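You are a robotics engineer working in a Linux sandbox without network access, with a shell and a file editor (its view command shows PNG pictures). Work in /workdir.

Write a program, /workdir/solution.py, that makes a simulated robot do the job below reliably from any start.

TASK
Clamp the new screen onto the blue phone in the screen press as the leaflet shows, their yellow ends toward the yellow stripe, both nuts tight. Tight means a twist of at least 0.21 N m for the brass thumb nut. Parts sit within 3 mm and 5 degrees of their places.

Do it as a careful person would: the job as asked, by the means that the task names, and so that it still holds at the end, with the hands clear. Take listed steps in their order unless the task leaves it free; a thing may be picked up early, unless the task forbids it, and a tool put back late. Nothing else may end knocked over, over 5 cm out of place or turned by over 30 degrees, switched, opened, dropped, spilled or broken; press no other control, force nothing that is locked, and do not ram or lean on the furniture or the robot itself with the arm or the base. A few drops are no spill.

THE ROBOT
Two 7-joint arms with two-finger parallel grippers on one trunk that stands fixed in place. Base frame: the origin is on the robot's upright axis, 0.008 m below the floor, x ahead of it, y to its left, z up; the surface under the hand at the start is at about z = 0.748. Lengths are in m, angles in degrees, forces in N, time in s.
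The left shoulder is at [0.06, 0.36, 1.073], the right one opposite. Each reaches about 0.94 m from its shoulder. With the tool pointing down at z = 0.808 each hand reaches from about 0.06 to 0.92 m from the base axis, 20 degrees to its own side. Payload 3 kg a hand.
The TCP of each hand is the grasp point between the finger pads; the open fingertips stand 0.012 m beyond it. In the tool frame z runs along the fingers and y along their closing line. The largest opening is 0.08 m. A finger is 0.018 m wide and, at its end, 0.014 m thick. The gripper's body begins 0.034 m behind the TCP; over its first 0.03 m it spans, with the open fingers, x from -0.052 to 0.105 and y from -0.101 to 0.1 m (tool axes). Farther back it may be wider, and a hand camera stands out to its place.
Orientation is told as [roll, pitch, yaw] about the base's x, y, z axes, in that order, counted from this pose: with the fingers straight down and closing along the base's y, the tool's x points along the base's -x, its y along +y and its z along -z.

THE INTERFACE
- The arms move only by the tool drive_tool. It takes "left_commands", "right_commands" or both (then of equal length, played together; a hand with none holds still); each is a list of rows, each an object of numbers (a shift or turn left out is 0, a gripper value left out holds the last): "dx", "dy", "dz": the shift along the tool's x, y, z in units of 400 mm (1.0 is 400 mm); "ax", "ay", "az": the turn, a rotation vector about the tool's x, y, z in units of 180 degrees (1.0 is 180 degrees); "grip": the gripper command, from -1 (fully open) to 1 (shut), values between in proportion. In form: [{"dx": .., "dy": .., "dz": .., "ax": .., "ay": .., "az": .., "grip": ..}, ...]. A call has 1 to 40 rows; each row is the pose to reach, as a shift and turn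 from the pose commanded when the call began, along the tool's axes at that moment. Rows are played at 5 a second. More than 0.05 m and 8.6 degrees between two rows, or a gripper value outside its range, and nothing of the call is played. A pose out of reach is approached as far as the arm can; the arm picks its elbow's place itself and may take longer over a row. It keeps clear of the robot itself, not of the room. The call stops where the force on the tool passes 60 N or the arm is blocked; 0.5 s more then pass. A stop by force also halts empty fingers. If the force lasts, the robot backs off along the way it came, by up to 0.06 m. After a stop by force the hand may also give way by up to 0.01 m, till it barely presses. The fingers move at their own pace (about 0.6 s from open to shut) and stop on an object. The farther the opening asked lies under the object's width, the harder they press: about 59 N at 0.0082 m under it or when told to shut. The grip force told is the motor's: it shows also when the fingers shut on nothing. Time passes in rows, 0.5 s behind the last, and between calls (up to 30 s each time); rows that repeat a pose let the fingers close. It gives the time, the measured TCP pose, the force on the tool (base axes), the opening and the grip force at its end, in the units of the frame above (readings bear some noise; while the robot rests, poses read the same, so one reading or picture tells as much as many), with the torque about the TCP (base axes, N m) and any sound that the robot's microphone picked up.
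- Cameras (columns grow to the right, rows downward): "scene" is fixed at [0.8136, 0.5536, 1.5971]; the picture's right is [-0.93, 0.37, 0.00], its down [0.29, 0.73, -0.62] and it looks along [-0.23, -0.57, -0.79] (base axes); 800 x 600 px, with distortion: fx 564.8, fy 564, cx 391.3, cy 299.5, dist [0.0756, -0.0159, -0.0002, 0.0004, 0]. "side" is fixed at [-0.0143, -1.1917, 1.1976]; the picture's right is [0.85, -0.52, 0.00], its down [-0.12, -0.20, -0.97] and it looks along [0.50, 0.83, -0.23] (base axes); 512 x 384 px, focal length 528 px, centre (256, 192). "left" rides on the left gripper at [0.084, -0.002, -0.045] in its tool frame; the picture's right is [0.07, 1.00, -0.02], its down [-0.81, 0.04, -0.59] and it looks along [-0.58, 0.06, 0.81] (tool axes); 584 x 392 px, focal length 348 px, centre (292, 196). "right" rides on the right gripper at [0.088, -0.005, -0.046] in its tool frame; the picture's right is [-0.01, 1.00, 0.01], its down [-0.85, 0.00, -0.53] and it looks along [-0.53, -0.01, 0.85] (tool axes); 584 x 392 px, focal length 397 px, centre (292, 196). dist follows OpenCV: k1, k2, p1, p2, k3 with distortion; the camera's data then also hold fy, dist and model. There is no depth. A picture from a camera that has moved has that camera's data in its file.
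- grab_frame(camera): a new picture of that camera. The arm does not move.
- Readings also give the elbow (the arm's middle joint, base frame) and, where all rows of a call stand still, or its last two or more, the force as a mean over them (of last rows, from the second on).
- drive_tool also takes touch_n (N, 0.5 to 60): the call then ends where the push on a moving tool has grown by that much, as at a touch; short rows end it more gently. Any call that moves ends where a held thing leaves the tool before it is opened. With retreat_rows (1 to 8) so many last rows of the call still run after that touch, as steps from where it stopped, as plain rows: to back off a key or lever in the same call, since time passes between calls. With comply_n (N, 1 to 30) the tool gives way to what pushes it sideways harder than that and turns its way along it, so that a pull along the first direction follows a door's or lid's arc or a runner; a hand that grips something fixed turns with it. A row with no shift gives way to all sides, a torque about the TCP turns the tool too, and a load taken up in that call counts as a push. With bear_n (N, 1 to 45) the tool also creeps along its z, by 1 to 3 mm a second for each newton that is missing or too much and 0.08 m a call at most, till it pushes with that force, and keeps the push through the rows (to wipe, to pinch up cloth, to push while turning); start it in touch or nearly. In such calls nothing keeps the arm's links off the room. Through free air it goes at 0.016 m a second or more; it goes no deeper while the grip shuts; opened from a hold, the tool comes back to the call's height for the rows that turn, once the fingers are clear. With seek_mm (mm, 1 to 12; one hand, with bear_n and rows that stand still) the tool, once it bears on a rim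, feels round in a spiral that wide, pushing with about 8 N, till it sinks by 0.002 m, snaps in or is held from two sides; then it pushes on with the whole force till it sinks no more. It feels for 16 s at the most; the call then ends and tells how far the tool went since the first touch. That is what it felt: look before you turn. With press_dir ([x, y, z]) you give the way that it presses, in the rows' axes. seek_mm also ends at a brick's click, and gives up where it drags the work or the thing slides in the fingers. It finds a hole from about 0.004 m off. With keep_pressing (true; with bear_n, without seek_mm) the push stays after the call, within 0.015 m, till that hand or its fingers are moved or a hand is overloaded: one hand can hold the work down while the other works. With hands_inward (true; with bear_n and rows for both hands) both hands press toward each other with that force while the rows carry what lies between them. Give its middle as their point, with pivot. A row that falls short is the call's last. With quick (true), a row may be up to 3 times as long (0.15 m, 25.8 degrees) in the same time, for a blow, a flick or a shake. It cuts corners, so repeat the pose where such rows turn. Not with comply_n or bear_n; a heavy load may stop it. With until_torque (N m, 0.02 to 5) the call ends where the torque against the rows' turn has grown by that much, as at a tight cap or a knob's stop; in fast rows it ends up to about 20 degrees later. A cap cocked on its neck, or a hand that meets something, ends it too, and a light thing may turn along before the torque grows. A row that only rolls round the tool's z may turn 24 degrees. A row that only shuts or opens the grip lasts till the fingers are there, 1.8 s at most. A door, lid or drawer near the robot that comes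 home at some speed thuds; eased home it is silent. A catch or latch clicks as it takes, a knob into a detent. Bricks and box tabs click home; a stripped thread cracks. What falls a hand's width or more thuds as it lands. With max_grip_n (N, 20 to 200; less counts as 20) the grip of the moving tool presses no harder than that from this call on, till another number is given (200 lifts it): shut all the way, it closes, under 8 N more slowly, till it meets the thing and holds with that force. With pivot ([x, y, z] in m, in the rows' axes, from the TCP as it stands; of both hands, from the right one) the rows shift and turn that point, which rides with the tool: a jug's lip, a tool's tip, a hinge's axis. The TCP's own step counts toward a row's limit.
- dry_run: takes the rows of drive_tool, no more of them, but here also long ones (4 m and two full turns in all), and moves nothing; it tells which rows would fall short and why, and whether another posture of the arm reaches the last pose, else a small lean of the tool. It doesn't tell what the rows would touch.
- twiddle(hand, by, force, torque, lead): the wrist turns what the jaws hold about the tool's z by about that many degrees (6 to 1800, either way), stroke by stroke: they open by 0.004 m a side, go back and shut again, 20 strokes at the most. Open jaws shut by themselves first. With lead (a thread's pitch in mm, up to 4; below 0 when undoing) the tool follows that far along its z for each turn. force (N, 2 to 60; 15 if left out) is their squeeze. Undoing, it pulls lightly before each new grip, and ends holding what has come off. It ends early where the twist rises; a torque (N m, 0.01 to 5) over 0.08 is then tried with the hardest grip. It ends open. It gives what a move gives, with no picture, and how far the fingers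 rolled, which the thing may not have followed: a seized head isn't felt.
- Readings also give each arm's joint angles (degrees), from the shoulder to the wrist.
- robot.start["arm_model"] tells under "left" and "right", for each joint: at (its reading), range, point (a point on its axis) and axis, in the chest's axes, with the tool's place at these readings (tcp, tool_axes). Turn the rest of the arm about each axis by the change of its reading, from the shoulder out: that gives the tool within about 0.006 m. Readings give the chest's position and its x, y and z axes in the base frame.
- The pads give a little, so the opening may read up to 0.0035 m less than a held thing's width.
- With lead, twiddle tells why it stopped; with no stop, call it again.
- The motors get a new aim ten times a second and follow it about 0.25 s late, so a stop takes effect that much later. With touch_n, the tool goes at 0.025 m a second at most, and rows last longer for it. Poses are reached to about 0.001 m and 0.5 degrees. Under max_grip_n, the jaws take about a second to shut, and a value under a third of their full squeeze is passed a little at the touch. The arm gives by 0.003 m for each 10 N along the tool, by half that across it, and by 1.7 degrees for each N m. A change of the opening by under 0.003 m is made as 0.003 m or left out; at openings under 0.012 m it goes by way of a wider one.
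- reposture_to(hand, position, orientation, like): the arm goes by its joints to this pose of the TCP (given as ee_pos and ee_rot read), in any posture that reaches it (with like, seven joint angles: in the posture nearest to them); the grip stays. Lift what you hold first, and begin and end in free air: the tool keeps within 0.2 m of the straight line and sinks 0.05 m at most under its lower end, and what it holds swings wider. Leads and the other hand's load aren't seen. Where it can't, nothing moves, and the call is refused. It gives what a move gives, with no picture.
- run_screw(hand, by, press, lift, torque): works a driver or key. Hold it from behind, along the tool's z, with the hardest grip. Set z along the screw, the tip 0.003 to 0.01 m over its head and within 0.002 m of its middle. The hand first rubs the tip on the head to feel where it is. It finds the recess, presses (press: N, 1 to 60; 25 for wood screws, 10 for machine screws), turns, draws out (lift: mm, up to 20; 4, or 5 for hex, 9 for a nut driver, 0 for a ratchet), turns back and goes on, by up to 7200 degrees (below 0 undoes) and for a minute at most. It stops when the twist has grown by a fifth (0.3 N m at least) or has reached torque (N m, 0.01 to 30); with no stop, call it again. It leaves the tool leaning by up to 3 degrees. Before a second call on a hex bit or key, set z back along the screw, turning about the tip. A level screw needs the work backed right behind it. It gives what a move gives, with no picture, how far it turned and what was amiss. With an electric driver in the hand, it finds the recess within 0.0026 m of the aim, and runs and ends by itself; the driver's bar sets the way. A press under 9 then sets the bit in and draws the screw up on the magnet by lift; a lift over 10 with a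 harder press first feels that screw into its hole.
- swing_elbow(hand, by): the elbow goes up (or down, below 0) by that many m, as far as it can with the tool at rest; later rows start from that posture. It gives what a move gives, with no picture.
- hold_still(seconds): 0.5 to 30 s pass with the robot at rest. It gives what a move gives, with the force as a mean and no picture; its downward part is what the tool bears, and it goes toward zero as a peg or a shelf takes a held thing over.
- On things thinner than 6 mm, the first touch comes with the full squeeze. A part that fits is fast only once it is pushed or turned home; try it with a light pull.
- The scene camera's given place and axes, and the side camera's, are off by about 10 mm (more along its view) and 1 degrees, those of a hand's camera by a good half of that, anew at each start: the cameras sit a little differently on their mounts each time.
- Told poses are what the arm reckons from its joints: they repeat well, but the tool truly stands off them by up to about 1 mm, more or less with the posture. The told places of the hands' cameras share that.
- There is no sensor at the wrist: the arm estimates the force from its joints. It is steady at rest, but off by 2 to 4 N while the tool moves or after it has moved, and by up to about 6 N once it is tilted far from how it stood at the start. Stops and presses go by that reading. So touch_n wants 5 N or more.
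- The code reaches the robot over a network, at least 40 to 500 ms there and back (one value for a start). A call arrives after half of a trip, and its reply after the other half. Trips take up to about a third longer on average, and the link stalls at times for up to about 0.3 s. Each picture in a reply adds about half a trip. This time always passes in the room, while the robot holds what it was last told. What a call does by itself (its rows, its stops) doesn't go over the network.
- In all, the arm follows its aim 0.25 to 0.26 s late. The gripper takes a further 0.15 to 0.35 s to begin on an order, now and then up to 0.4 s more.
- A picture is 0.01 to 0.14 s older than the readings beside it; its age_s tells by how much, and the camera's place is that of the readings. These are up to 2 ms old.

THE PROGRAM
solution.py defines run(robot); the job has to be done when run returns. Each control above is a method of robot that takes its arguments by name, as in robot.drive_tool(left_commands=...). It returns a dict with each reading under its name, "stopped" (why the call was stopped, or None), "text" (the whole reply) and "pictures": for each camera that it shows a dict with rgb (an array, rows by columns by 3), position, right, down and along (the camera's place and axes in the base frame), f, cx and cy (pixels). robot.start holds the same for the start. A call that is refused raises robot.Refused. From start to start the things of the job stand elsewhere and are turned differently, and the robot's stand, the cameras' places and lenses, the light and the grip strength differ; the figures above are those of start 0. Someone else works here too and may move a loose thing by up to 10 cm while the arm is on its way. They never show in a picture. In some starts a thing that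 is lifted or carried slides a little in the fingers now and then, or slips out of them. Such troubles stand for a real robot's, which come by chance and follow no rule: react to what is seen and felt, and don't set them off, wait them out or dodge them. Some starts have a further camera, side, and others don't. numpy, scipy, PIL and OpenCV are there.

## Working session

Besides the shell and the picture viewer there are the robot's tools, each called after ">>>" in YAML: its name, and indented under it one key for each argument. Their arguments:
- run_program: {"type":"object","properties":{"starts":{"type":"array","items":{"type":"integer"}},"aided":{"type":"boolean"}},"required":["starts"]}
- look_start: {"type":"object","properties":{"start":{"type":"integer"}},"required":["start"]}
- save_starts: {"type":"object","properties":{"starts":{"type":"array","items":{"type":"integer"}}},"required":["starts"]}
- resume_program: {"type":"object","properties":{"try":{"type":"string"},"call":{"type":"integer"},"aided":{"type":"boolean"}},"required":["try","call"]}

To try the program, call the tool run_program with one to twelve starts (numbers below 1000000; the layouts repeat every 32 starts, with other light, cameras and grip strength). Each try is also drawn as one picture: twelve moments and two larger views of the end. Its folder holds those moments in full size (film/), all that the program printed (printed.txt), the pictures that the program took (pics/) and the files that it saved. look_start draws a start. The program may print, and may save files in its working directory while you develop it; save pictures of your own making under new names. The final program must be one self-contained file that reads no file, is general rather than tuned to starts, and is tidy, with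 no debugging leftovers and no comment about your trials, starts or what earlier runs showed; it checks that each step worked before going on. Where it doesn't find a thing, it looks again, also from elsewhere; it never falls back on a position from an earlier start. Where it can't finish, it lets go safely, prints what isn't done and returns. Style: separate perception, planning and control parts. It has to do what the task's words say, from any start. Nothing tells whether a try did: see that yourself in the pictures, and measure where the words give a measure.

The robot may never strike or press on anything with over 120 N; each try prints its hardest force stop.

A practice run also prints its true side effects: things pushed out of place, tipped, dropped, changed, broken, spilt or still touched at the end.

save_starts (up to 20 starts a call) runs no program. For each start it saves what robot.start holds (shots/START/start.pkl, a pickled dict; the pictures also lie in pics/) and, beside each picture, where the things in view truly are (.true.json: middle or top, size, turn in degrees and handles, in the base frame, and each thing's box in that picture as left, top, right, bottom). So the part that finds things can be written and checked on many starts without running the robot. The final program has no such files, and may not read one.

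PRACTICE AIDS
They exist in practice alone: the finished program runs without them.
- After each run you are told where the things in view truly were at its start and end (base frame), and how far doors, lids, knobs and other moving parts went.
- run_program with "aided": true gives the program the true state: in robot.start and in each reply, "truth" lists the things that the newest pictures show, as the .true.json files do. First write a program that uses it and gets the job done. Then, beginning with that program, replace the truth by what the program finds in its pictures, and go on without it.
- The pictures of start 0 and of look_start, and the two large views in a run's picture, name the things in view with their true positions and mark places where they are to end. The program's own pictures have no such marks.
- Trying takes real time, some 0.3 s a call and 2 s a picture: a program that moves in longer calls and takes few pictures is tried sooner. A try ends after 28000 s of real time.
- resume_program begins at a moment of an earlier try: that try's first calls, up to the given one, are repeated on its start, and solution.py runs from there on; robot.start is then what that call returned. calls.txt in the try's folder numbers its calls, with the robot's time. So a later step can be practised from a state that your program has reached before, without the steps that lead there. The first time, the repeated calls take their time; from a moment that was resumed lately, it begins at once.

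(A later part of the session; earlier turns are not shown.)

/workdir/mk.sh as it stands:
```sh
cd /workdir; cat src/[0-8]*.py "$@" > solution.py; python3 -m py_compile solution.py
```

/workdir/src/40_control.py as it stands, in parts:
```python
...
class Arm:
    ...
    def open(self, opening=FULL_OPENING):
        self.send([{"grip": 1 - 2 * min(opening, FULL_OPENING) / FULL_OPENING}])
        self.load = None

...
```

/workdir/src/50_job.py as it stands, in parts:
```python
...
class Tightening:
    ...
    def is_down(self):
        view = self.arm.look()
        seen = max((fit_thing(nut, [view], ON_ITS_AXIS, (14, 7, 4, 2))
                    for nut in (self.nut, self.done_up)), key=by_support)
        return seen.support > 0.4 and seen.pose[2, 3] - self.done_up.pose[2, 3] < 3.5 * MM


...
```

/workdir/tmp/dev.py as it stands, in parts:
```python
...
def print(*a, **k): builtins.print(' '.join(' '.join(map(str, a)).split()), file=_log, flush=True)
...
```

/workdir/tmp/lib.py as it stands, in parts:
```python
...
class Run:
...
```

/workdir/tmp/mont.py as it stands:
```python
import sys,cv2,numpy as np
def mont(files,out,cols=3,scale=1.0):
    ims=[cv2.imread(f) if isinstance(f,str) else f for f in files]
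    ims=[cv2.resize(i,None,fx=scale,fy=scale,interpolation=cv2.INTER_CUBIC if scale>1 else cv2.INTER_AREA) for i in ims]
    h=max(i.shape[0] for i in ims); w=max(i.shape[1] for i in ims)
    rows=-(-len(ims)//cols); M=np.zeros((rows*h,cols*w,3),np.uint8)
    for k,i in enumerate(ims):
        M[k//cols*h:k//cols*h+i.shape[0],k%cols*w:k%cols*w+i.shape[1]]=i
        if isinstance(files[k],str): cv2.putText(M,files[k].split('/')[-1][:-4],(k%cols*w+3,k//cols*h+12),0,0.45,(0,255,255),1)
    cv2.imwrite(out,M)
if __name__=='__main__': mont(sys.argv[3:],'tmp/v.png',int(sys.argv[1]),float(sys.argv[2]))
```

```bash
cd /workdir && awk 'NR>1{printf "%s:%.1f%s ", $1, $2-p, ($4=="drive_tool"?"":"["$4"]")} {p=$2}' runs/023_start217/calls.txt | tr ' ' '\n' | tail -n 125 | tr '\n' ' '; echo; cat tmp/w.sh; sh tmp/w.sh 021
```

```text
400:1.2 401:4.9 402:1.2 403:2.8 404:1.2 405:2.0 406:1.2 407:1.3 408:1.6 409:1.2 410:1.2 411:2.7 412:1.9 413:2.0 414:1.2 415:5.2 416:1.1 417:3.0 418:1.2 419:1.0 420:2.0 421:0.7 422:1.0 423:0.1[grab_frame] 424:1.0 425:3.8 426:1.1[reposture_to] 427:4.8 428:2.4 429:3.4 430:1.2 431:4.8 432:1.6 433:4.8 434:1.2 435:4.8 436:1.9 437:4.8 438:1.2 439:5.6 440:1.3 441:4.8 442:1.2 443:6.4 444:1.9 445:4.8 446:1.2 447:6.8 448:1.9 449:4.8 450:1.2 451:4.8 452:1.6 453:4.8 454:1.2 455:4.8 456:1.6 457:4.8 458:1.2 459:2.6 460:1.6 461:2.2 462:1.2 463:3.9 464:1.2 465:2.6 466:1.2 467:4.6 468:1.5 469:3.4 470:1.3 471:4.3 472:2.4 473:4.4 474:1.2 475:5.6 476:2.5 477:4.4 478:1.2 479:6.0 480:2.0 481:4.4 482:1.0 483:0.1[grab_frame] 484:0.9 485:1.2[swing_elbow] 486:0.9 487:3.1 488:1.2 489:4.8 490:1.6 491:4.8 492:1.4 493:4.8 494:1.6 495:4.9 496:1.6 497:6.0 498:1.6 499:4.8 500:1.2 501:1.8 502:1.1 503:1.4 504:1.2 505:1.1 506:1.6 507:0.9 508:1.1 509:2.7 510:1.5 511:1.6 512:1.2 513:1.4 514:1.2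 515:1.2 516:1.0 517:1.3 518:1.5 519:1.2 520:1.2 521:0.0[grab_frame] 522:4.9 523:2.6 524:0.8[reposture_to] 
for d in /workdir/runs/$1*; do echo $(basename $d | cut -c10-) $(grep 'wind\|MOVE tighten\|!' $d/log.txt | sed -E 's/^\[[0-9]+ t[0-9]+\] //; s/wind //; s/True/T/; s/False/F/; s/total //; s/MOVE tighten/|/; s/ cost.*//; s/ arc / /; s/ tilt /,/' | awk '{if ($1=="45") printf "(%s) ", $4; else if ($1=="200") printf "%s%s ", $2,$3; else printf "%s ", $0}'); done | cut -c1-250
100 | right 168,10 (3.90) f30 (5.76) t2 T12 T11 t1 | left 168,0 (5.82) t0 T0 T5 t0
109 | left 168,0 (6.38) t7 T2 T2 t1 | right 136,10 (6.38) t1 T3 T10 t1
112 | left 168,0 (6.29) t4 T8 T13 t2 | right 136,20 (6.40) t7 T6 T7 t6
116 | left 168,0 (5.21) t1 F30 T1 t0 | right 104,20 (5.23) t3 F30 T7 t6
119 | left 168,0 (5.95) t8 T3 T1 t0 | right 120,20 (5.97) t0 T23 F30 t3
90 | left 168,0 (5.91) f30 (6.08) t1 F30 T29 t3 | left 168,0 (5.90) t20 F30 T28 f30 t0
94 | right 168,0 (0.93) f30 (5.26) t22 F30 F30 t0 | left 168,0 (5.26) t10 F30 F30 t8
97 | left 168,0 (6.76) t1 T1 T27 t0 | right 168,0 (6.74) t16 F30 T0 t0
```

```bash
cd /workdir && cat src/35_grasp.py
```

```text
# =============================================================================
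# Planning: grips and moves of parts
# =============================================================================

@dataclass
class Line:
    """A line across a part along which the jaws can close, in nominal millimetres."""
    x: float
    y: float
    yaw: float
    width: float
    cost: float = 0.0
    most_tilt: float = 45.0


@dataclass
class Handling:
    """How one kind of part is held and set down."""
    lines: list
    floors: dict        # heights of the fingertips above its underside (mm), with their costs
    force: float        # the squeeze (N)
    most_lean: int      # by how much it may go into its seat aslant
    most_drop: float    # from how far above its seat it may be let go
    spare_lines: list = field(default_factory=list)     # only to get it out of a bad spot


def across(width, offsets):
    return [Line(x, 0, 0, width, (x / 28) ** 2) for x in offsets]


HANDLING = {
    STOP: Handling([Line(0, 8.5, 90, 31.1), Line(8.5, 0, 0, 31.1), Line(0, 0, 45, 44.0, 3),
                    Line(-12, 8.5, 0, 14.25, 2, 10), Line(8.5, -12, 90, 14.25, 2, 10)],
                   {3: 0, 6: 0.3, 9: 1}, 40, 6, 5 * MM),
    PHONE: Handling(across(58, range(-30, 31, 10)), {1.5: 0, 4: 1.5}, 30, 21, 8 * MM,
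                    across(58, (-49, -40, 40, 49))),
    SCREEN: Handling(across(58, range(-16, 17, 8)), {-1.5: 0, 0.7: 3}, 20, 21, 8 * MM,
                     across(58, (-49, -38, -27, 27, 38, 49))),
    PAD: Handling(across(56, range(-30, 31, 10)), {2: 0}, 20, 21, 6 * MM,
                  across(56, (-49, -40, 40, 49))),
    BAR: Handling(across(48, range(-60, 61, 15)), {2: 0}, 50, 9, 14 * MM, across(48, (-75, 75))),
    NUT: Handling([Line(0, 0, 0, 27.5)], {3: 0}, 35, 0, 0.0),
}
TILTS = range(-45, 46, 5)   # of the tool about its closing line
FINGER_GAP = 3.5 * MM       # between each open finger and the part
TIP_GAP, HAND_GAP = 0.5 * MM, 3 * MM    # under the fingertips and under the hand
TIP_GIVE = 2.5 * MM         # by how much a touch may cut the way down to a grip short
SECOND_MOVE_COST = 5.0


@dataclass
class Grip:
    pose: np.ndarray    # of the tool, in the part's frame
    yaw: float
    width: float
    cost: float


def grip_pose(line_pose, tilt, floor, top):
    """The tool, tilted about its closing line, with the pads on a band of these heights."""
    sine, cosine = np.sin(np.radians(tilt)), np.cos(np.radians(tilt))
    band = (floor + top) / 2
    back = 12 * MM + (9 * MM * abs(sine) - (band - floor)) / cosine
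    return line_pose @ shift(z=band) @ FINGERS_DOWN @ turn(y=tilt) @ shift(z=-back)


def pinches(part):
    """Yield the grips that hold a part between the jaws."""
    handling, unit_length = HANDLING[part.shape], MM * part.scale
    flips = (0, 180) if len(part.shape.twins) == 1 else (0,)
    for line, flip, floor, tilt in itertools.product(handling.lines, flips, handling.floors, TILTS):
        if abs(tilt) <= line.most_tilt:
            yaw = line.yaw + flip
            line_pose = shift(line.x * unit_length, line.y * unit_length) @ turn(z=yaw)
            yield Grip(grip_pose(line_pose, tilt, floor * unit_length, part.size[2]), yaw,
                       line.width * unit_length,
                       line.cost + handling.floors[floor] + (tilt / 22) ** 2)


def rescue_pinches(part):
    """Yield the grips for a part that lies aslant, on a wrong face or hemmed in."""
    handling, thickness = HANDLING[part.shape], part.size[2]
    lowest = carry(part.model, part.shape.corners)[:, 2].min()
    for line, yaw in itertools.product(handling.lines + handling.spare_lines, {*part.shape.twins, 180}):
        x, y, z = (part.pose @ turn(z=line.yaw + yaw))[:3, 1]
        slope, span = np.degrees(np.arctan2(z, np.hypot(x, y))), line.width * MM * part.scale
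        centre = carry(part.model, part.shape.middle + (line.x * MM, line.y * MM, 0))[0]
        for lean in {round(np.clip(slope, -most, most)) for most in (0, 15, 30)}:
            skew = np.radians(abs(slope - lean))
            if skew > np.radians(9 if part.shape is NUT else 30):
                continue
            line_pose = shift(*centre) @ turn(z=np.degrees(np.arctan2(-x, y))) @ turn(x=lean)
            width = span * np.cos(skew) + thickness * abs(z)
            depth = min(centre[2] - lowest, (thickness + span * np.sin(skew)) / 2)
            for tilt, bite in itertools.product(TILTS, (1.3, 0.85, 0.6)):
                pose = grip_pose(line_pose, tilt, (1 - bite) * thickness - depth, depth)
                yield Grip(inv(part.pose) @ pose, line.yaw + yaw, width,
                           line.cost + (tilt / 22) ** 2 + (lean / 22) ** 2 + 10 * skew + 1 / bite ** 2)


def pushes(part):
    """Yield the grips that set both fingertips, side by side, just behind one edge of a part."""
    floor, top = -3 * MM if part.shape is SCREEN else 2 * MM, part.size[2]
    for yaw, flip, tilt in itertools.product(range(0, 360, 90), (0, 180), TILTS):
        slant = np.radians(abs(tilt))
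        behind = (part.size[yaw // 90 % 2] / 2 + FINGER_GAP
                  + 9 * MM / np.cos(slant) + (top - floor) / 2 * np.tan(slant))
        line_pose = turn(z=yaw) @ shift(x=-behind) @ turn(z=flip)
        yield Grip(grip_pose(line_pose, tilt, floor, top), yaw, 0.15 * part.size[1], (tilt / 22) ** 2)


def rib_grips(rest):
    """Yield the grips that hold the rest by a rib."""
    for rib, y, flip, tilt in itertools.product(
            rest.shape.solids[1:], np.linspace(-0.075, 0.075, 11), (90, 270), TILTS):
        line_pose = shift(rib[:, 0].mean(), y) @ turn(z=flip)
        yield Grip(grip_pose(line_pose, tilt, 8 * MM, rest.size[2]), flip,
                   (RIB_WIDTH + 8) * MM, (tilt / 22) ** 2)


@dataclass
class Rating:
    """Tool poses that take or leave a part at one place, and their costs, grip by grip."""
    costs: np.ndarray
    tools: np.ndarray

    def of_best_variants(self):
        best = self.costs.argmin(axis=0), np.arange(self.costs.shape[1])
        return Rating(self.costs[best], self.tools[best])


class Grasping:
    """The ways in which one hand can take and leave parts of one shape."""

    def __init__(self, reach, mount, part, grips):
        self.reach, self.part, self.hand = reach, part, hand_points(mount)
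        self.grips = [grip for grip in grips if self.spares_part(grip)]
        self.costs = np.array([grip.cost for grip in self.grips])
        self.poses = np.array([grip.pose for grip in self.grips])
        self.fingers = np.array([finger_points(grip.width, grip.width + 2 * FINGER_GAP)
                                 for grip in self.grips])
        self.twins = np.array([turn(z=twin) for twin in part.shape.twins])

    def spares_part(self, grip):
        """Whether all of the hand but its fingers stays off the part."""
        from_middle = carry(grip.pose, self.hand) - self.part.shape.middle * self.part.scale
        return (abs(from_middle) - self.part.size / 2).max(axis=1).min() > HAND_GAP

    def rate(self, room, tools, costs=0.0, most_rise=0.0):
        """Rate tool poses (variants by grips), each raised as far as the room demands."""
        costs = costs + self.reach.strain(tools)
        reached = np.nonzero(np.isfinite(costs))
        poses = tools[reached]
        fingers, hand = carry(poses, self.fingers[reached[1]]), carry(poses, self.hand)
        forearm = forearm_points(poses, self.reach.posture(poses))
        tips_short = TIP_GAP - room.headroom(fingers, room.SNUG)
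        arm_short = np.maximum(HAND_GAP - room.headroom(hand, room.SAFE),
                               3 * HAND_GAP - room.headroom(forearm, room.WIDE))
        rise = np.maximum(tips_short, arm_short).clip(0, most_rise)
        crowding = (0.5 * (room.headroom(fingers, room.SAFE) < -rise)
                    + 0.8 * (room.headroom(hand, room.WIDE) < -rise)
                    + 4 * (tips_short - rise).clip(0) / MM)
        blocked = (arm_short > rise) | (tips_short > max(most_rise, TIP_GIVE))
        costs[reached] += np.where(blocked, np.inf, crowding + rise / (3 * MM))
        tools[reached + (2, 3)] += rise
        return Rating(costs, tools)

    def rate_taking(self, room, pose):
        return self.rate(room, pose @ self.twins[:, None] @ self.poses).of_best_variants()

    def rate_pushing(self, room, pose, yaw):
        costs = np.array([0.0 if grip.yaw == yaw else np.inf for grip in self.grips])
        return self.rate(room, pose @ self.poses[None], costs).of_best_variants()

    def rate_leaving(self, room, seat):
        handling = HANDLING[self.part.shape]
        leans = np.arange(-handling.most_lean, handling.most_lean + 1, 3)
        leaning = np.array([[self.leaning(lean, grip.yaw) for grip in self.grips] for lean in leans])
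        tools = seat @ self.twins[:, None, None] @ leaning @ self.poses
        costs = np.tile(abs(leans) * 6 / max(handling.most_lean, 1), len(self.twins))
        rating = self.rate(room, np.concatenate(tools), costs[:, None], handling.most_drop)
        return rating.of_best_variants()

    def rate_laying(self, room, place, taking):
        """Rate poses that lay a part down as nearly right way up as the hand can tilt."""
        lines = np.array([turn(z=grip.yaw) @ FINGERS_DOWN for grip in self.grips])
        own = inv(lines) @ self.poses
        wanted = np.degrees(np.arctan2(own[:, 0, 2], own[:, 2, 2]))
        tilts = [[turn(y=tilt) for tilt in wanted.clip(-most, most)] for most in (45, 35, 25, 15)]
        tools = place @ lines @ np.array(tilts)
        models = tools @ inv(self.poses) @ scaling(self.part.scale)
        anchors = carry(models, self.part.shape.middle[None])[..., 0, :]
        anchors[..., 2] = carry(models, self.part.shape.corners)[..., 2].min(axis=-1)
        tools[..., :3, 3] += place_of(place) - anchors
        costs = np.where(np.isfinite(taking.costs), tilt_of(tools @ inv(self.poses)) / 3, np.inf)
        return self.rate(room, tools, costs, 8 * MM).of_best_variants()

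    def leaning(self, lean, yaw):
        """The part with one gripped side raised, resting on the edge of the other."""
        middle = shift(*self.part.shape.middle * self.part.scale) @ turn(z=yaw)
        pose = middle @ turn(x=lean) @ inv(middle)
        return shift(z=-carry(pose, self.part.shape.corners * self.part.scale)[:, 2].min()) @ pose


SEATING, SETTING_ASIDE, PUSHING, SLIDING = "seat", "set aside", "push", "slide"


@dataclass
class Move:
    """One hand brings a part into its seat or, on the way there, to another place."""
    kind: str
    side: str
    part: Thing
    goal: np.ndarray        # the part's pose afterwards
    width: float
    taking: np.ndarray      # the tool's poses
    leaving: np.ndarray
    cost: float


def cheapest_move(kind, grasping, part, goal, taking, leaving):
    costs = grasping.costs + taking.costs + leaving.costs
    best = costs.argmin()
    return Move(kind, grasping.reach.side, part, goal, grasping.grips[best].width,
                taking.tools[best], leaving.tools[best], costs[best])


def by_cost(move):
    return move.cost


def is_free(room, part, pose):
    return room.headroom(carry(pose, part_points(part)), room.SNUG) > -3 * MM


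def spare_places(bench, room, part):
    """Poses, on the rest or on bare bench before the press, where a part can wait."""
    radius = norm(part.size[:2]) / 2
    spots = carry(bench.press.pose, lattice(range(-210, 301, 30), range(110, 261, 30), (0,)))
    spots[:, 2] = bench.z
    free = np.full(len(spots), 0.17)
    for ring in np.arange(0.16, -0.001, -0.01):
        height = np.clip(ring - radius - 0.04, 2 * MM, 0.03)
        around = spots[:, None] + at_height(circle(ring / MM, corners=48), height / MM)
        free[room.headroom(around, room.SAFE) < 0] = ring
    chosen = []
    for index in np.argsort(0.15 * abs(spots[:, 1]) - free):
        apart = all(norm(spots[index] - other) > 0.1 for other in chosen)
        if len(chosen) < 4 and free[index] > part.size[1] / 2 + 0.02 and apart:
            chosen.append(spots[index])
    yaws = yaw_of(bench.press.pose) + np.arange(0, 360 // len(part.shape.twins), 45)
    places = [shift(*spot) @ turn(z=yaw) for spot in chosen for yaw in yaws]
    if bench.rest and part.shape in (PHONE, SCREEN):
        ribs = bench.rest.pose @ shift(z=REST_HEIGHT * MM * part.scale)
        places += [ribs @ shift(y=y) @ turn(z=yaw) for y in (-0.045, 0.045) for yaw in (0, 180)]
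    return [place for place in places if is_free(room, part, place)]


def push_ways(bench, room, part):
    """Yield (direction in the part's frame, end pose) for pushes with nothing in the way."""
    for yaw in range(0, 360, 90):
        for length in np.arange(0.02, 0.17, 0.02):
            end = part.pose @ shift(*turn(z=yaw)[:3, 0] * length)
            if not (bench.bears(end) and is_free(room, part, end)):
                break
            yield yaw, end


def slide_ways(bench):
    """Yield the poses to which the rest can be slid with what lies on it."""
    load = [bench.rest, *bench.riders]
    room = bench.room(*load)
    for yaw in range(90, 271, 30):
        for length in np.arange(0.02, 0.17, 0.02):
            slide = shift(*turn(z=yaw)[:3, 0] * length)
            if not all(is_free(room, thing, slide @ thing.pose) for thing in load):
                break
            yield slide @ bench.rest.pose


def plan_slides(bench, hands, goals):
    """Yield the cheapest move that slides the rest to each of these poses."""
    rest = bench.rest
    graspings = [Grasping(*hand, rest, rib_grips(rest)) for hand in hands]
    takings = [(hand, hand.rate_taking(bench.room(rest), rest.pose)) for hand in graspings]
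    room = bench.room(rest, *bench.riders)
    for goal in goals:
        yield min((cheapest_move(SLIDING, hand, rest, goal, taking, hand.rate_taking(room, goal))
                   for hand, taking in takings), key=by_cost)


class MovePlanner:
    """Chooses the moves that bring the parts of one shape into their seats."""

    def __init__(self, bench, hands, shape):
        sample = Thing(shape, np.eye(4), bench.press.scale)
        self.bench, self.hands, self.shape = bench, hands, shape
        self.pinching = [Grasping(*hand, sample, pinches(sample)) for hand in hands]
        self.pushing = [Grasping(*hand, sample, pushes(sample)) for hand in hands]

    def next_move(self):
        """The best move; a part that lies aslant or on the press comes first."""
        parts = self.bench.lying(self.shape)
        aslant = [part for part in parts if tilt_of(part.pose) >= ASLANT]
        parts = aslant or [part for part in parts if self.bench.is_over_press(part.middle)] or parts
        moves = [] if aslant else [self.seating(parts)]
        if moves and moves[0].cost > 1.5 * SECOND_MOVE_COST:
            moves += [move for part in parts for move in self.detours(part, moves[0].goal)]
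        for moves in (moves, self.rescues(parts)):
            feasible = [move for move in moves if np.isfinite(move.cost)]
            if feasible:
                return min(feasible, key=by_cost)
        self.bench.forget(parts[0])
        raise Setback(f"no hand can bring the {self.shape.name} to its seat")

    def rescues(self, parts):
        """Yield moves that lay a part down in the open, as nearly right way up as may be."""
        for part, hand in itertools.product(parts, self.hands):
            room, hand = self.bench.room(part), Grasping(*hand, part, rescue_pinches(part))
            taking = hand.rate(room, part.pose @ hand.poses[None]).of_best_variants()
            for place in spare_places(self.bench, room, part):
                yield cheapest_move(SETTING_ASIDE, hand, part, place, taking,
                                    hand.rate_laying(room, place, taking))

    def seating(self, parts):
        """The cheapest move in the best pairing of loose parts with free seats."""
        moves = []
        for part in parts:
            room = self.bench.room(part)
            takings = [(hand, hand.rate_taking(room, part.pose)) for hand in self.pinching]
            moves.append([
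                min((cheapest_move(SEATING, hand, part, seat, taking, hand.rate_leaving(room, seat))
                     for hand, taking in takings), key=by_cost)
                for seat in self.bench.free_seats(self.shape)])
        pairs = linear_sum_assignment([[min(move.cost, 100) for move in row] for row in moves])
        return min((moves[i][j] for i, j in zip(*pairs)), key=by_cost)

    def detours(self, part, seat):
        """Yield first moves after which a new grip brings the part to the seat."""
        room = self.bench.room(part)
        leavings = [(hand, hand.rate_leaving(room, seat)) for hand in self.pinching]

        def onward(place, room=room, regrip=4 * SECOND_MOVE_COST):
            """The cost from there on; a grip that doesn't fit the seat costs one more regrip."""
            costs = [hand.costs + hand.rate_taking(room, place).costs + leaving.costs.clip(0, regrip)
                     for hand, leaving in leavings]
            return SECOND_MOVE_COST + min(map(min, costs))

        takings = [(hand, hand.rate_taking(room, part.pose)) for hand in self.pinching]
        for place in spare_places(self.bench, room, part):
            move = min((cheapest_move(SETTING_ASIDE, hand, part, place, taking,
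                                      hand.rate_taking(room, place))
                        for hand, taking in takings), key=by_cost)
            yield replace(move, cost=move.cost + onward(place, regrip=np.inf))
        for yaw, place in push_ways(self.bench, room, part):
            move = min((cheapest_move(PUSHING, hand, part, place,
                                      hand.rate_pushing(room, part.pose, yaw),
                                      hand.rate_pushing(room, place, yaw))
                        for hand in self.pushing), key=by_cost)
            yield replace(move, cost=move.cost + onward(place) + SECOND_MOVE_COST)
        if self.bench.rest and part in self.bench.riders:
            for move in plan_slides(self.bench, self.hands, slide_ways(self.bench)):
                after = copy.copy(self.bench)
                after.relocate(after.rest, move.goal)
                rider = after.lying(part.shape)[0]
                cost = move.cost + onward(rider.pose, after.room(rider)) + SECOND_MOVE_COST
                yield replace(move, cost=cost + distance(rider.pose, part.pose) / 0.03)


@dataclass
class Stroke:
    """The arc through which one hand turns a nut clockwise, again and again."""
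    side: str
    tools: np.ndarray
    width: float
    cost: float


def turning_grips(nut):
    """Yield the grips whose pads cover a nut's head all the way down its thread."""
    for tilt in TILTS:
        yield Grip(grip_pose(np.eye(4), tilt, 3 * MM, nut.size[2] + 9 * MM), 0, nut.size[1],
                   (tilt / 22) ** 2)


def plan_stroke(room, hands, nut):
    """The easiest stroke, of less than half a turn, for a nut as it will sit when done up."""
    step = 8
    circuit = np.array([nut.pose @ turn(z=-yaw) for yaw in np.arange(0, 540, step)])
    strokes = []
    for reach, mount in hands:
        hand = Grasping(reach, mount, nut, turning_grips(nut))
        rating = hand.rate(room, circuit[:, None] @ hand.poses)
        for steps in range(3, 22, 2):
            worst = sliding_window_view(rating.costs, steps + 1, axis=0).max(axis=-1)
            costs = hand.costs + worst + 600 / (steps * step)
            first, grip = np.unravel_index(costs.argmin(), costs.shape)
            strokes.append(Stroke(reach.side, rating.tools[first:first + steps + 1, grip],
                                  nut.size[1], costs.min()))
    best = min(strokes, key=by_cost)
    if not np.isfinite(best.cost):
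        raise Setback("no hand has room to turn the nut")
    return best
```

```bash
cd /workdir && sed -i 's/self.done_up.pose\[2, 3\] < 3.5 \* MM/self.done_up.pose[2, 3] < 4.5 * MM/' src/50_job.py && grep -n "4.5 \* MM" src/50_job.py && sh mk.sh tmp/dev.py
```

```text
203:        if abs(arm.opening - self.stroke.width) > 4.5 * MM:
225:        return seen.support > 0.4 and seen.pose[2, 3] - self.done_up.pose[2, 3] < 4.5 * MM
```

>>> run_program:
  starts: [217]
  aided: true

```text
start 217: the program ran to its end; ended at 1046 s after 521 calls; force stops 0; side effects: none; picture: runs/025_start217/film.png
truly, at the start (base frame, m): corner stop middle [0.807, 0.162, 0.751], turned -52.0 degrees; corner stop middle [0.623, 0.239, 0.751], turned -166.0 degrees; corner stop middle [0.723, 0.173, 0.751], turned 69.0 degrees; corner stop middle [0.88, 0.329, 0.751], turned 111.0 degrees; screenless blue phone middle [0.667, -0.326, 0.766], turned 88.0 degrees; new white screen middle [0.743, -0.317, 0.763], turned 89.0 degrees; red press pad middle [0.428, -0.088, 0.748], turned -6.0 degrees; black pressure bar middle [0.569, 0.155, 0.749], turned -64.0 degrees; brass thumb nut middle [0.729, 0.32, 0.751], turned 59.0 degrees; brass thumb nut middle [0.707, 0.078, 0.751], turned -27.0 degrees; cleaning alcohol bottle middle [0.674, 0.468, 0.815], turned 51.0 degrees; ribbed parts rest middle [0.699, -0.322, 0.753], turned -83.0 degrees; steel thumb screw middle [0.671, -0.589, 0.763], turned -98.0 degrees
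truly, at the end (base frame, m): corner stop middle [0.74, -0.066, 0.766], turned 172.0 degrees; corner stop middle [0.809, 0.041, 0.766], turned -8.0 degrees; corner stop middle [0.792, -0.074, 0.766], turned -99.0 degrees; corner stop middle [0.756, 0.048, 0.766], turned 82.0 degrees; screenless blue phone middle [0.775, -0.012, 0.763], turned -98.0 degrees; new white screen middle [0.774, -0.012, 0.768], turned -98.0 degrees; red press pad middle [0.775, -0.013, 0.774], turned -100.0 degrees; black pressure bar middle [0.774, -0.014, 0.784], turned 81.0 degrees; brass thumb nut middle [0.787, 0.079, 0.796], turned 74.0 degrees; brass thumb nut middle [0.76, -0.105, 0.796], turned -35.0 degrees; cleaning alcohol bottle middle [0.674, 0.468, 0.815], turned 51.0 degrees; new green battery pack middle [0.538, -0.652, 0.75], turned -53.0 degrees; steel thumb screw middle [0.671, -0.589, 0.763], turned -98.0 degrees; ribbed parts rest middle [0.699, -0.322, 0.753], turned -83.0 degrees
```

```bash
cd /workdir && sh tmp/w.sh 025; tail -n 40 runs/025_start217/log.txt | cut -c1-160; cat > tmp/t.py <<'EOF'
exec(open('/workdir/tmp/lib.py').read())
R=Run(sys.argv[1]); a,b=int(sys.argv[2]),int(sys.argv[3]); h=sys.argv[4]
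p=0
for k,name,d in R.S['log']:
    if a<=k<=b and h+'_ee_pos' in d:
        print(k,f"{d['t']-p:.1f}",np.array(d[h+'_joint angles']).round().astype(int),np.array(d[h+'_wrist_force']).round(1),d[h+'_moment'],(d['stopped'] or '')[8:70])
    p=d.get('t',p)
EOF
```

```text
217 | left 168,0 (1.61) f30 (1.95) f30 (2.28) f30 (3.42) f30 (5.24) t5 T6 T5 t5 | right 168,0 (1.14) f30 (3.26) f30 (3.44) t16 F30 F30 f30 f30 | right 168,0 (1.39) t1 T19 T1 t22
[345 t594] wind 200 f 30 total 1.70
[349 t602] wind 45 t 91 total 1.95
[353 t613] wind 200 f 30 total 2.03
[357 t622] wind 45 t 90 total 2.28
[361 t633] wind 200 f 30 total 2.37
[373 t665] wind 45 t 43 total 3.42
[377 t677] wind 200 f 30 total 3.51
[393 t727] wind 45 t 119 total 5.24
[397 t733] wind 200 t 5 total 5.25
[401 t740] wind 200 True 6 total 5.27
[405 t746] wind 200 True 5 total 5.28
[409 t752] wind 200 t 5 total 5.29
[411 t753] is_down 1 [-0.5 0.2 1.4 0. 0. 0. ] 0.27 T [-0.9 -1.2 -4.4] yaw -22 tilt 0
[411 t753] is_down 1 [-0.2 0.3 0.5 0. 0. 0. ] 0.96 T [-0.9 -1.2 2.9] yaw -22 tilt 0
[411 t753] MOVE tighten right arc 168 tilt 0 cost 3.6
[417 t771] feel 0.5 [1. 0.4 1. ]
[429 t804] wind 45 t 73 total 1.14
[433 t818] wind 200 f 30 total 1.22
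[453 t882] wind 45 t 64 total 3.26
[457 t894] wind 200 f 30 total 3.35
[461 t899] wind 45 t 32 total 3.44
[465 t908] wind 200 t 16 total 3.48
[469 t922] wind 200 False 30 total 3.57
[473 t935] wind 200 False 30 total 3.65
[477 t946] wind 200 f 30 total 3.74
[481 t958] wind 200 f 30 total 3.82
[483 t958] is_down 1 [-0.4 0.6 -4.6 0. 0. 0. ] 0.95 T [-1.7 0. -3.4] yaw 21 tilt 0
[483 t958] is_down 1 [-0.5 0.6 2.7 0. 0. 0. ] 0.95 T [-1.7 0. 3.9] yaw 21 tilt 0
Setback: the nut did not get tight
[483 t958] MOVE tighten right arc 168 tilt 0 cost 3.6
[487 t965] feel 0.8 [-0.4 0.1 -0.9]
[500 t1007] wind 45 t 165 total 1.39
[504 t1011] wind 200 t 1 total 1.39
[508 t1022] wind 200 True 19 total 1.45
[512 t1026] wind 200 True 1 total 1.45
[516 t1037] wind 200 t 22 total 1.51
[518 t1038] is_down 1 [-0.1 0.4 3.1 0. 0. 0. ] 0.34 T [-1.7 0. -4.4] yaw -27 tilt 0
[518 t1038] is_down 1 [-0.3 0.2 0.6 0. 0. 0. ] 0.84 T [-1.7 0. 2.9] yaw -27 tilt 0
Done: the screen is clamped onto the phone and both nuts are tight.
[521 t1046] END real 731
```

```bash
cd /workdir && python3 tmp/t.py 025_start217 416 518 right | cut -c1-170; python3 - <<'EOF'
import pickle
S=pickle.load(open('/workdir/runs/025_start217/state.pkl','rb'))
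for k,n,d in S['log']:
    if k in (463,514): print([l for l in d['text'].splitlines() if not l.startswith(('left_','chest'))])
EOF
```

```text
416 2.4 [   5   53   21   74  -20   56 -180] [-0.1  0.  -1.1] [0.02, -0.06, -0.12] 
417 3.4 [   6   58   20   73  -22   53 -180] [1.  0.4 1. ] [-0.01, 0.09, 0.22] 
418 1.2 [   6   58   20   73  -21   53 -180] [-0.6  2.7  0.6] [0.01, 0.06, 0.1] 
419 4.8 [ 26  56  -8  74   9  51 -26] [-2.8 -2.5 -0.5] [-0.02, 0.1, -0.07] 
420 1.6 [ 26  56  -8  74   9  51 -26] [-0.9  0.  -0.3] [-0.01, -0.12, -0.04] 
421 4.8 [   5   58   21   72  -22   54 -180] [ 0.6  0.3 -0.9] [-0.02, 0.11, -0.16] 
422 1.2 [   5   58   21   72  -22   54 -180] [-0.8  3.3 -1. ] [-0.05, 0.01, -0.06] 
423 4.8 [ 25  56  -8  74   8  51 -26] [-7.  -5.5  0.6] [0.05, -0.14, 0.07] 
424 1.9 [ 25  56  -8  74   8  51 -26] [ 0.8  0.5 -1.7] [-0.12, 0.1, -0.07] 
425 4.8 [   4   58   23   72  -24   54 -178] [-0.7  0.2 -0.4] [-0.02, -0.06, -0.04] 
426 1.2 [   4   58   23   72  -24   54 -178] [-0.7  1.1 -0.2] [0.08, 0.07, -0.13] 
427 3.2 [  12   56   10   74  -10   51 -112] [ 1.8  0.4 -0.8] [0.1, -0.1, -0.11] in row 10 (right hand): the torque grew by the amount asked; t
428 1.6 [  13   56   10   73  -10   51 -112] [ 0.1 -0.4 -1.1] [0.09, 0.0, -0.16] 
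429 2.5 [   4   59   23   72  -24   54 -179] [ 0.4  0.1 -1.4] [0.01, 0.05, -0.12] 
430 1.2 [   4   59   23   72  -24   54 -179] [-1.1  1.   0.3] [0.1, -0.06, -0.21] 
431 6.0 [   7   58   18   72  -19   53 -151] [ 0.   0.6 -2. ] [0.0, 0.16, -0.07] 
432 1.5 [   7   57   18   73  -19   53 -150] [-0.3 -0.8 -1.4] [0.05, -0.02, -0.07] 
433 4.4 [   4   59   23   72  -25   54 -178] [-1.2 -1.1 -0.3] [0.13, -0.16, -0.15] 
434 1.2 [   4   59   23   72  -25   54 -178] [-1.7  1.7 -1.1] [0.18, -0.2, -0.07] 
435 6.8 [ 24  56  -5  74   6  51 -25] [-9.7 -3.   2.6] [0.11, 0.01, -0.11] 
436 1.6 [ 24  55  -5  74   6  51 -25] [ 0.  -1.3 -1.2] [0.1, -0.05, -0.15] 
437 4.8 [   3   59   25   72  -26   54 -178] [ 0.5 -0.5 -1.5] [0.1, 0.05, -0.08] 
438 1.2 [   3   59   25   72  -26   54 -178] [-1.5  2.5 -1.1] [-0.06, -0.05, 0.02] 
439 5.6 [ 23  56  -4  74   4  51 -24] [-7.3 -1.1  0.1] [0.06, -0.01, -0.03] 
440 2.1 [ 23  55  -4  74   4  51 -24] [ 0.1  0.1 -0.6] [-0.13, 0.09, -0.05] 
441 4.8 [   2   59   26   72  -27   54 -177] [ 0.2 -0.1  0.8] [-0.01, 0.15, -0.06] 
442 1.2 [   2   59   26   72  -27   54 -177] [-2.9  0.8  0.9] [0.21, -0.1, -0.12] 
443 6.8 [ 22  55  -3  74   3  51 -24] [-6.2  0.6  1.7] [-0.23, -0.12, -0.01] 
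444 1.6 [ 22  55  -3  74   3  51 -24] [-0.4  0.7 -0.1] [-0.24, 0.0, -0.04] 
445 4.8 [   2   60   27   72  -28   55 -177] [-1.8 -0.2  0.5] [0.0, 0.04, -0.1] 
446 1.0 [   2   60   27   72  -28   55 -177] [-1.8  3.4 -0.1] [-0.06, -0.11, -0.11] 
447 5.6 [ 22  55  -3  74   3  51 -23] [-10.5  -4.9   3.7] [0.05, -0.01, -0.06] 
448 1.9 [ 22  55  -3  74   3  51 -23] [ 0.5 -0.8 -0.2] [0.0, 0.08, -0.05] 
449 4.8 [   1   60   27   72  -29   55 -177] [1.6 0.  3.1] [0.11, -0.01, -0.05] 
450 1.4 [   1   60   27   72  -28   55 -177] [1.6 2.3 2.9] [0.11, 0.01, -0.14] 
451 3.3 [   8   57   17   73  -18   52 -117] [-0.3  1.5 -0.6] [0.03, 0.04, -0.14] in row 9 (right hand): the torque grew by the amount asked; th
452 1.2 [   8   57   17   73  -18   52 -118] [-0.1 -1.1 -2. ] [0.02, 0.05, -0.09] 
453 3.1 [   1   60   28   72  -29   55 -177] [ 1.5 -0.9 -0.8] [0.02, 0.08, -0.09] 
454 1.4 [   1   60   28   71  -29   55 -177] [-0.5  0.7 -0.5] [-0.11, -0.06, 0.0] 
455 4.4 [   4   58   23   72  -24   54 -148] [ 2.4 -2.3 -0.4] [-0.02, 0.07, -0.07] 
456 1.0 [   4   58   23   72  -24   54 -148] [-0.2 -0.5 -1.7] [-0.02, 0.0, -0.05] 
457 4.4 [   1   60   27   72  -29   56 -176] [-1.2 -0.6 -0.6] [0.01, -0.13, -0.12] 
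458 1.0 [   1   60   27   72  -29   56 -176] [-0.6 -0.2 -1. ] [-0.04, -0.11, -0.09] 
459 1.7 [   4   58   23   73  -24   53 -147] [ 1.3  0.3 -1.3] [-0.17, 0.14, -0.09] in row 5 (right hand): the torque grew by the amount asked; th
460 1.2 [   4   58   23   73  -24   53 -147] [ 0.7  0.9 -0.3] [-0.16, 0.07, -0.09] 
461 1.7 [   1   60   28   72  -29   55 -177] [-0.9 -0.4 -0.3] [0.05, -0.04, -0.08] 
462 1.0 [   1   60   28   72  -29   55 -177] [-1.3  0.4  1.1] [0.07, 0.09, -0.13] 
463 3.7 [   2   59   25   72  -27   54 -162] [-2.4 -0.1  0.8] [-0.39, 0.0, -0.19] in row 12 (right hand): the torque grew by the amount asked; t
464 1.7 [   2   59   25   72  -27   54 -162] [-0.4 -0.1 -1.3] [-0.01, 0.0, -0.03] 
465 2.8 [   1   60   28   72  -30   55 -176] [-0.6  0.  -1.7] [-0.08, -0.04, -0.11] 
466 1.2 [   1   60   28   72  -29   55 -176] [-1.8  1.7 -1.2] [0.17, -0.08, -0.11] 
467 6.8 [   4   59   23   72  -24   54 -148] [-3.   0.4 -0.8] [0.15, -0.19, -0.15] 
468 1.5 [   4   59   23   72  -24   54 -148] [ 0.2 -1.6  0. ] [0.06, 0.05, -0.08] 
469 4.4 [   1   60   28   72  -30   55 -176] [1.  0.7 0.1] [-0.14, 0.12, -0.12] 
470 1.2 [   1   60   28   72  -29   55 -176] [-1.6  2.  -1.1] [0.1, -0.03, -0.11] 
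471 6.0 [   4   59   23   72  -24   54 -148] [-1.5  2.2 -0.9] [0.0, -0.01, -0.12] 
472 1.2 [   4   59   23   72  -24   54 -148] [-0.3 -1.  -0.3] [-0.02, -0.05, -0.06] 
473 4.4 [   1   60   28   72  -30   55 -176] [ 0.5 -0.7  0.4] [0.06, 0.07, -0.14] 
474 1.0 [   1   60   28   72  -30   55 -176] [-0.9  1.8  1.1] [0.03, 0.05, -0.12] 
475 4.4 [   4   59   24   72  -24   54 -148] [-1.8  3.8 -0.2] [-0.15, 0.01, -0.07] 
476 1.5 [   4   59   23   72  -24   54 -148] [-0.5  0.  -0.5] [-0.02, 0.0, -0.08] 
477 4.4 [   1   60   28   72  -30   55 -176] [ 0.2 -0.3 -1.1] [-0.01, 0.04, -0.09] 
478 1.1 [   1   60   28   72  -30   55 -176] [-2.3  1.   0.4] [-0.06, -0.1, 0.0] 
479 4.5 [   4   59   24   72  -25   54 -148] [-2.5  0.6 -0.5] [0.2, 0.07, -0.21] 
480 1.1 [   4   59   23   72  -25   54 -148] [-1.2  0.2 -0.4] [-0.09, -0.12, -0.05] 
481 4.4 [   1   60   28   72  -30   56 -176] [-2.  -0.8  1.8] [0.07, -0.06, -0.08] 
482 1.0 [   0   56   30   73  -28   59 -176] [-0.5  0.4  0.5] [-0.08, -0.06, -0.12] 
484 1.0 [   0   56   30   73  -28   59 -176] [-0.3  0.1  0.2] [-0.02, -0.03, -0.1] 
485 1.3 [  10   52   14   74  -13   56 -183] [ 0.   0.2 -0.8] [-0.05, -0.01, -0.21] 
486 0.8 [  10   52   14   74  -14   56 -183] [-0.3 -0.2 -0.9] [-0.02, -0.09, -0.16] 
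487 3.2 [  10   57   14   72  -14   53 -183] [-0.4  0.1 -0.9] [0.0, -0.17, 0.08] 
488 1.2 [  10   57   14   72  -14   53 -183] [-3.6  0.6  0.9] [-0.01, -0.16, 0.06] 
489 5.0 [ 31  57 -16  74  17  52 -30] [-5.7 -4.4 -1.9] [-0.06, -0.23, -0.01] 
490 2.0 [ 31  56 -16  74  17  52 -30] [ 0.4 -0.1 -1.7] [-0.12, 0.06, -0.01] 
491 4.8 [   9   57   15   73  -16   52 -183] [ 1.   1.6 -1.1] [-0.2, 0.17, -0.04] 
492 1.0 [   9   57   15   73  -16   52 -183] [-0.8  3.1 -0.4] [-0.09, 0.14, -0.16] 
493 7.6 [ 30  56 -15  73  15  52 -30] [-5.  -4.8 -0.7] [0.05, -0.08, -0.18] 
494 2.1 [ 30  56 -14  73  15  52 -29] [-0.9 -0.4 -0.6] [0.02, 0.01, -0.18] 
495 4.8 [   9   57   16   73  -17   53 -182] [-0.4 -0.8 -0.2] [0.09, 0.01, -0.09] 
496 1.2 [   9   57   16   72  -17   53 -182] [-0.8  0.5 -1.5] [0.13, 0.02, -0.07] 
497 5.4 [ 29  56 -13  73  14  52 -32] [-2.5 -0.7 -0.1] [-0.46, -0.65, -0.44] in row 21 (right hand): the torque grew by the amount asked; t
498 1.5 [ 29  56 -13  73  14  52 -32] [ 0.9 -0.5  0.5] [-0.03, 0.04, -0.16] 
499 4.7 [   9   57   15   73  -16   52 -175] [-1.2 -0.2  0.1] [0.03, -0.11, -0.12] 
500 0.8 [   8   57   17   72  -17   53 -182] [-1.8  0.9 -0.5] [-0.21, -0.11, -0.12] 
501 1.2 [   8   57   17   72  -17   53 -182] [-2.8  1.6 -1.9] [0.03, 0.05, -0.31] 
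502 1.0 [   8   57   16   73  -17   53 -181] [-0.5  0.  -3. ] [0.16, 0.03, -0.41] in row 3 (right hand): the torque grew by the amount asked; th
503 1.4 [   8   57   17   73  -18   53 -182] [-1.  -0.7 -3.2] [0.03, -0.16, -0.04] 
504 0.9 [   8   57   17   72  -18   53 -182] [-0.5 -1.2 -1.3] [-0.03, -0.07, -0.07] 
505 1.1 [   8   57   17   72  -18   53 -182] [-0.5  1.2 -1. ] [-0.3, -0.26, -0.29] 
506 5.2 [  10   57   14   73  -14   52 -164] [-1.   2.7  0.1] [-0.4, 0.02, 0.21] in row 13 (right hand): the torque grew by the amount asked; t
507 1.2 [  10   57   14   72  -14   52 -164] [-0.7  0.9  1. ] [-0.14, 0.01, -0.03] 
508 3.2 [   8   57   17   72  -18   53 -182] [-0.5  0.6 -1.1] [-0.15, -0.1, -0.05] 
509 1.1 [   8   57   17   72  -18   53 -182] [-2.3  3.6  1.2] [-0.09, 0.0, 0.4] 
510 1.0 [   8   57   17   72  -18   53 -181] [-1.5 -0.1  0. ] [0.06, -0.29, -0.41] in row 3 (right hand): the torque grew by the amount asked; th
511 1.2 [   8   57   17   72  -18   53 -181] [-1.  -1.  -0.3] [0.08, -0.1, -0.15] 
512 0.8 [   8   57   17   72  -18   53 -182] [-0.6  0.  -1.2] [-0.02, -0.05, -0.09] 
513 1.4 [   8   57   17   73  -18   53 -182] [-2.6  1.5  0.1] [0.09, 0.18, 0.15] 
514 4.8 [  10   57   14   73  -15   52 -161] [-2.1  1.2 -0.5] [0.26, -0.25, -0.22] in row 15 (right hand): the torque grew by the amount asked; t
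515 1.2 [  10   57   14   73  -15   52 -161] [-1.4  1.  -0.5] [-0.11, -0.13, -0.09] 
516 3.6 [   7   58   18   72  -19   53 -182] [ 0.3 -0.4 -1.7] [-0.07, 0.03, -0.05] 
517 1.0 [   6   53   19   74  -18   56 -182] [ 0.2  0.1 -2. ] [-0.03, 0.06, -0.06] 
['t: 903.9', 'right_ee_pos: [0.7618, -0.1041, 0.8011]', 'right_ee_rot: [-0.2, 0.2, -166.0]', 'right_wrist_force: [-2.4, -0.1, 0.8]', 'right_moment: [-0.39, 0.0, -0.19]', 'right_opening: 0.0255', 'right_grip_force: 48.8', 'right_joint angles: [2.4, 59.0, 25.3, 72.4, -26.7, 54.1, -161.5]', 'right_elbow: [0.368, -0.312, 1.172]', "right joints allow a turn about the tool's z of: [310.0, -50.0]", 'stopped in row 12 (right hand): the torque grew by the amount asked; the commanded pose is now the measured one']
['t: 1032.4', 'right_ee_pos: [0.7616, -0.1047, 0.801]', 'right_ee_rot: [-0.1, 0.0, -172.1]', 'right_wrist_force: [-2.1, 1.2, -0.5]', 'right_moment: [0.26, -0.25, -0.22]', 'right_opening: 0.0251', 'right_grip_force: 49.3', 'right_joint angles: [10.1, 56.7, 14.0, 72.8, -14.6, 52.3, -161.0]', 'right_elbow: [0.3601, -0.287, 1.18]', "right joints allow a turn about the tool's z of: [310.0, -60.0]", 'stopped in row 15 (right hand): the torque grew by the amount asked; the commanded pose is now the measured one']
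```

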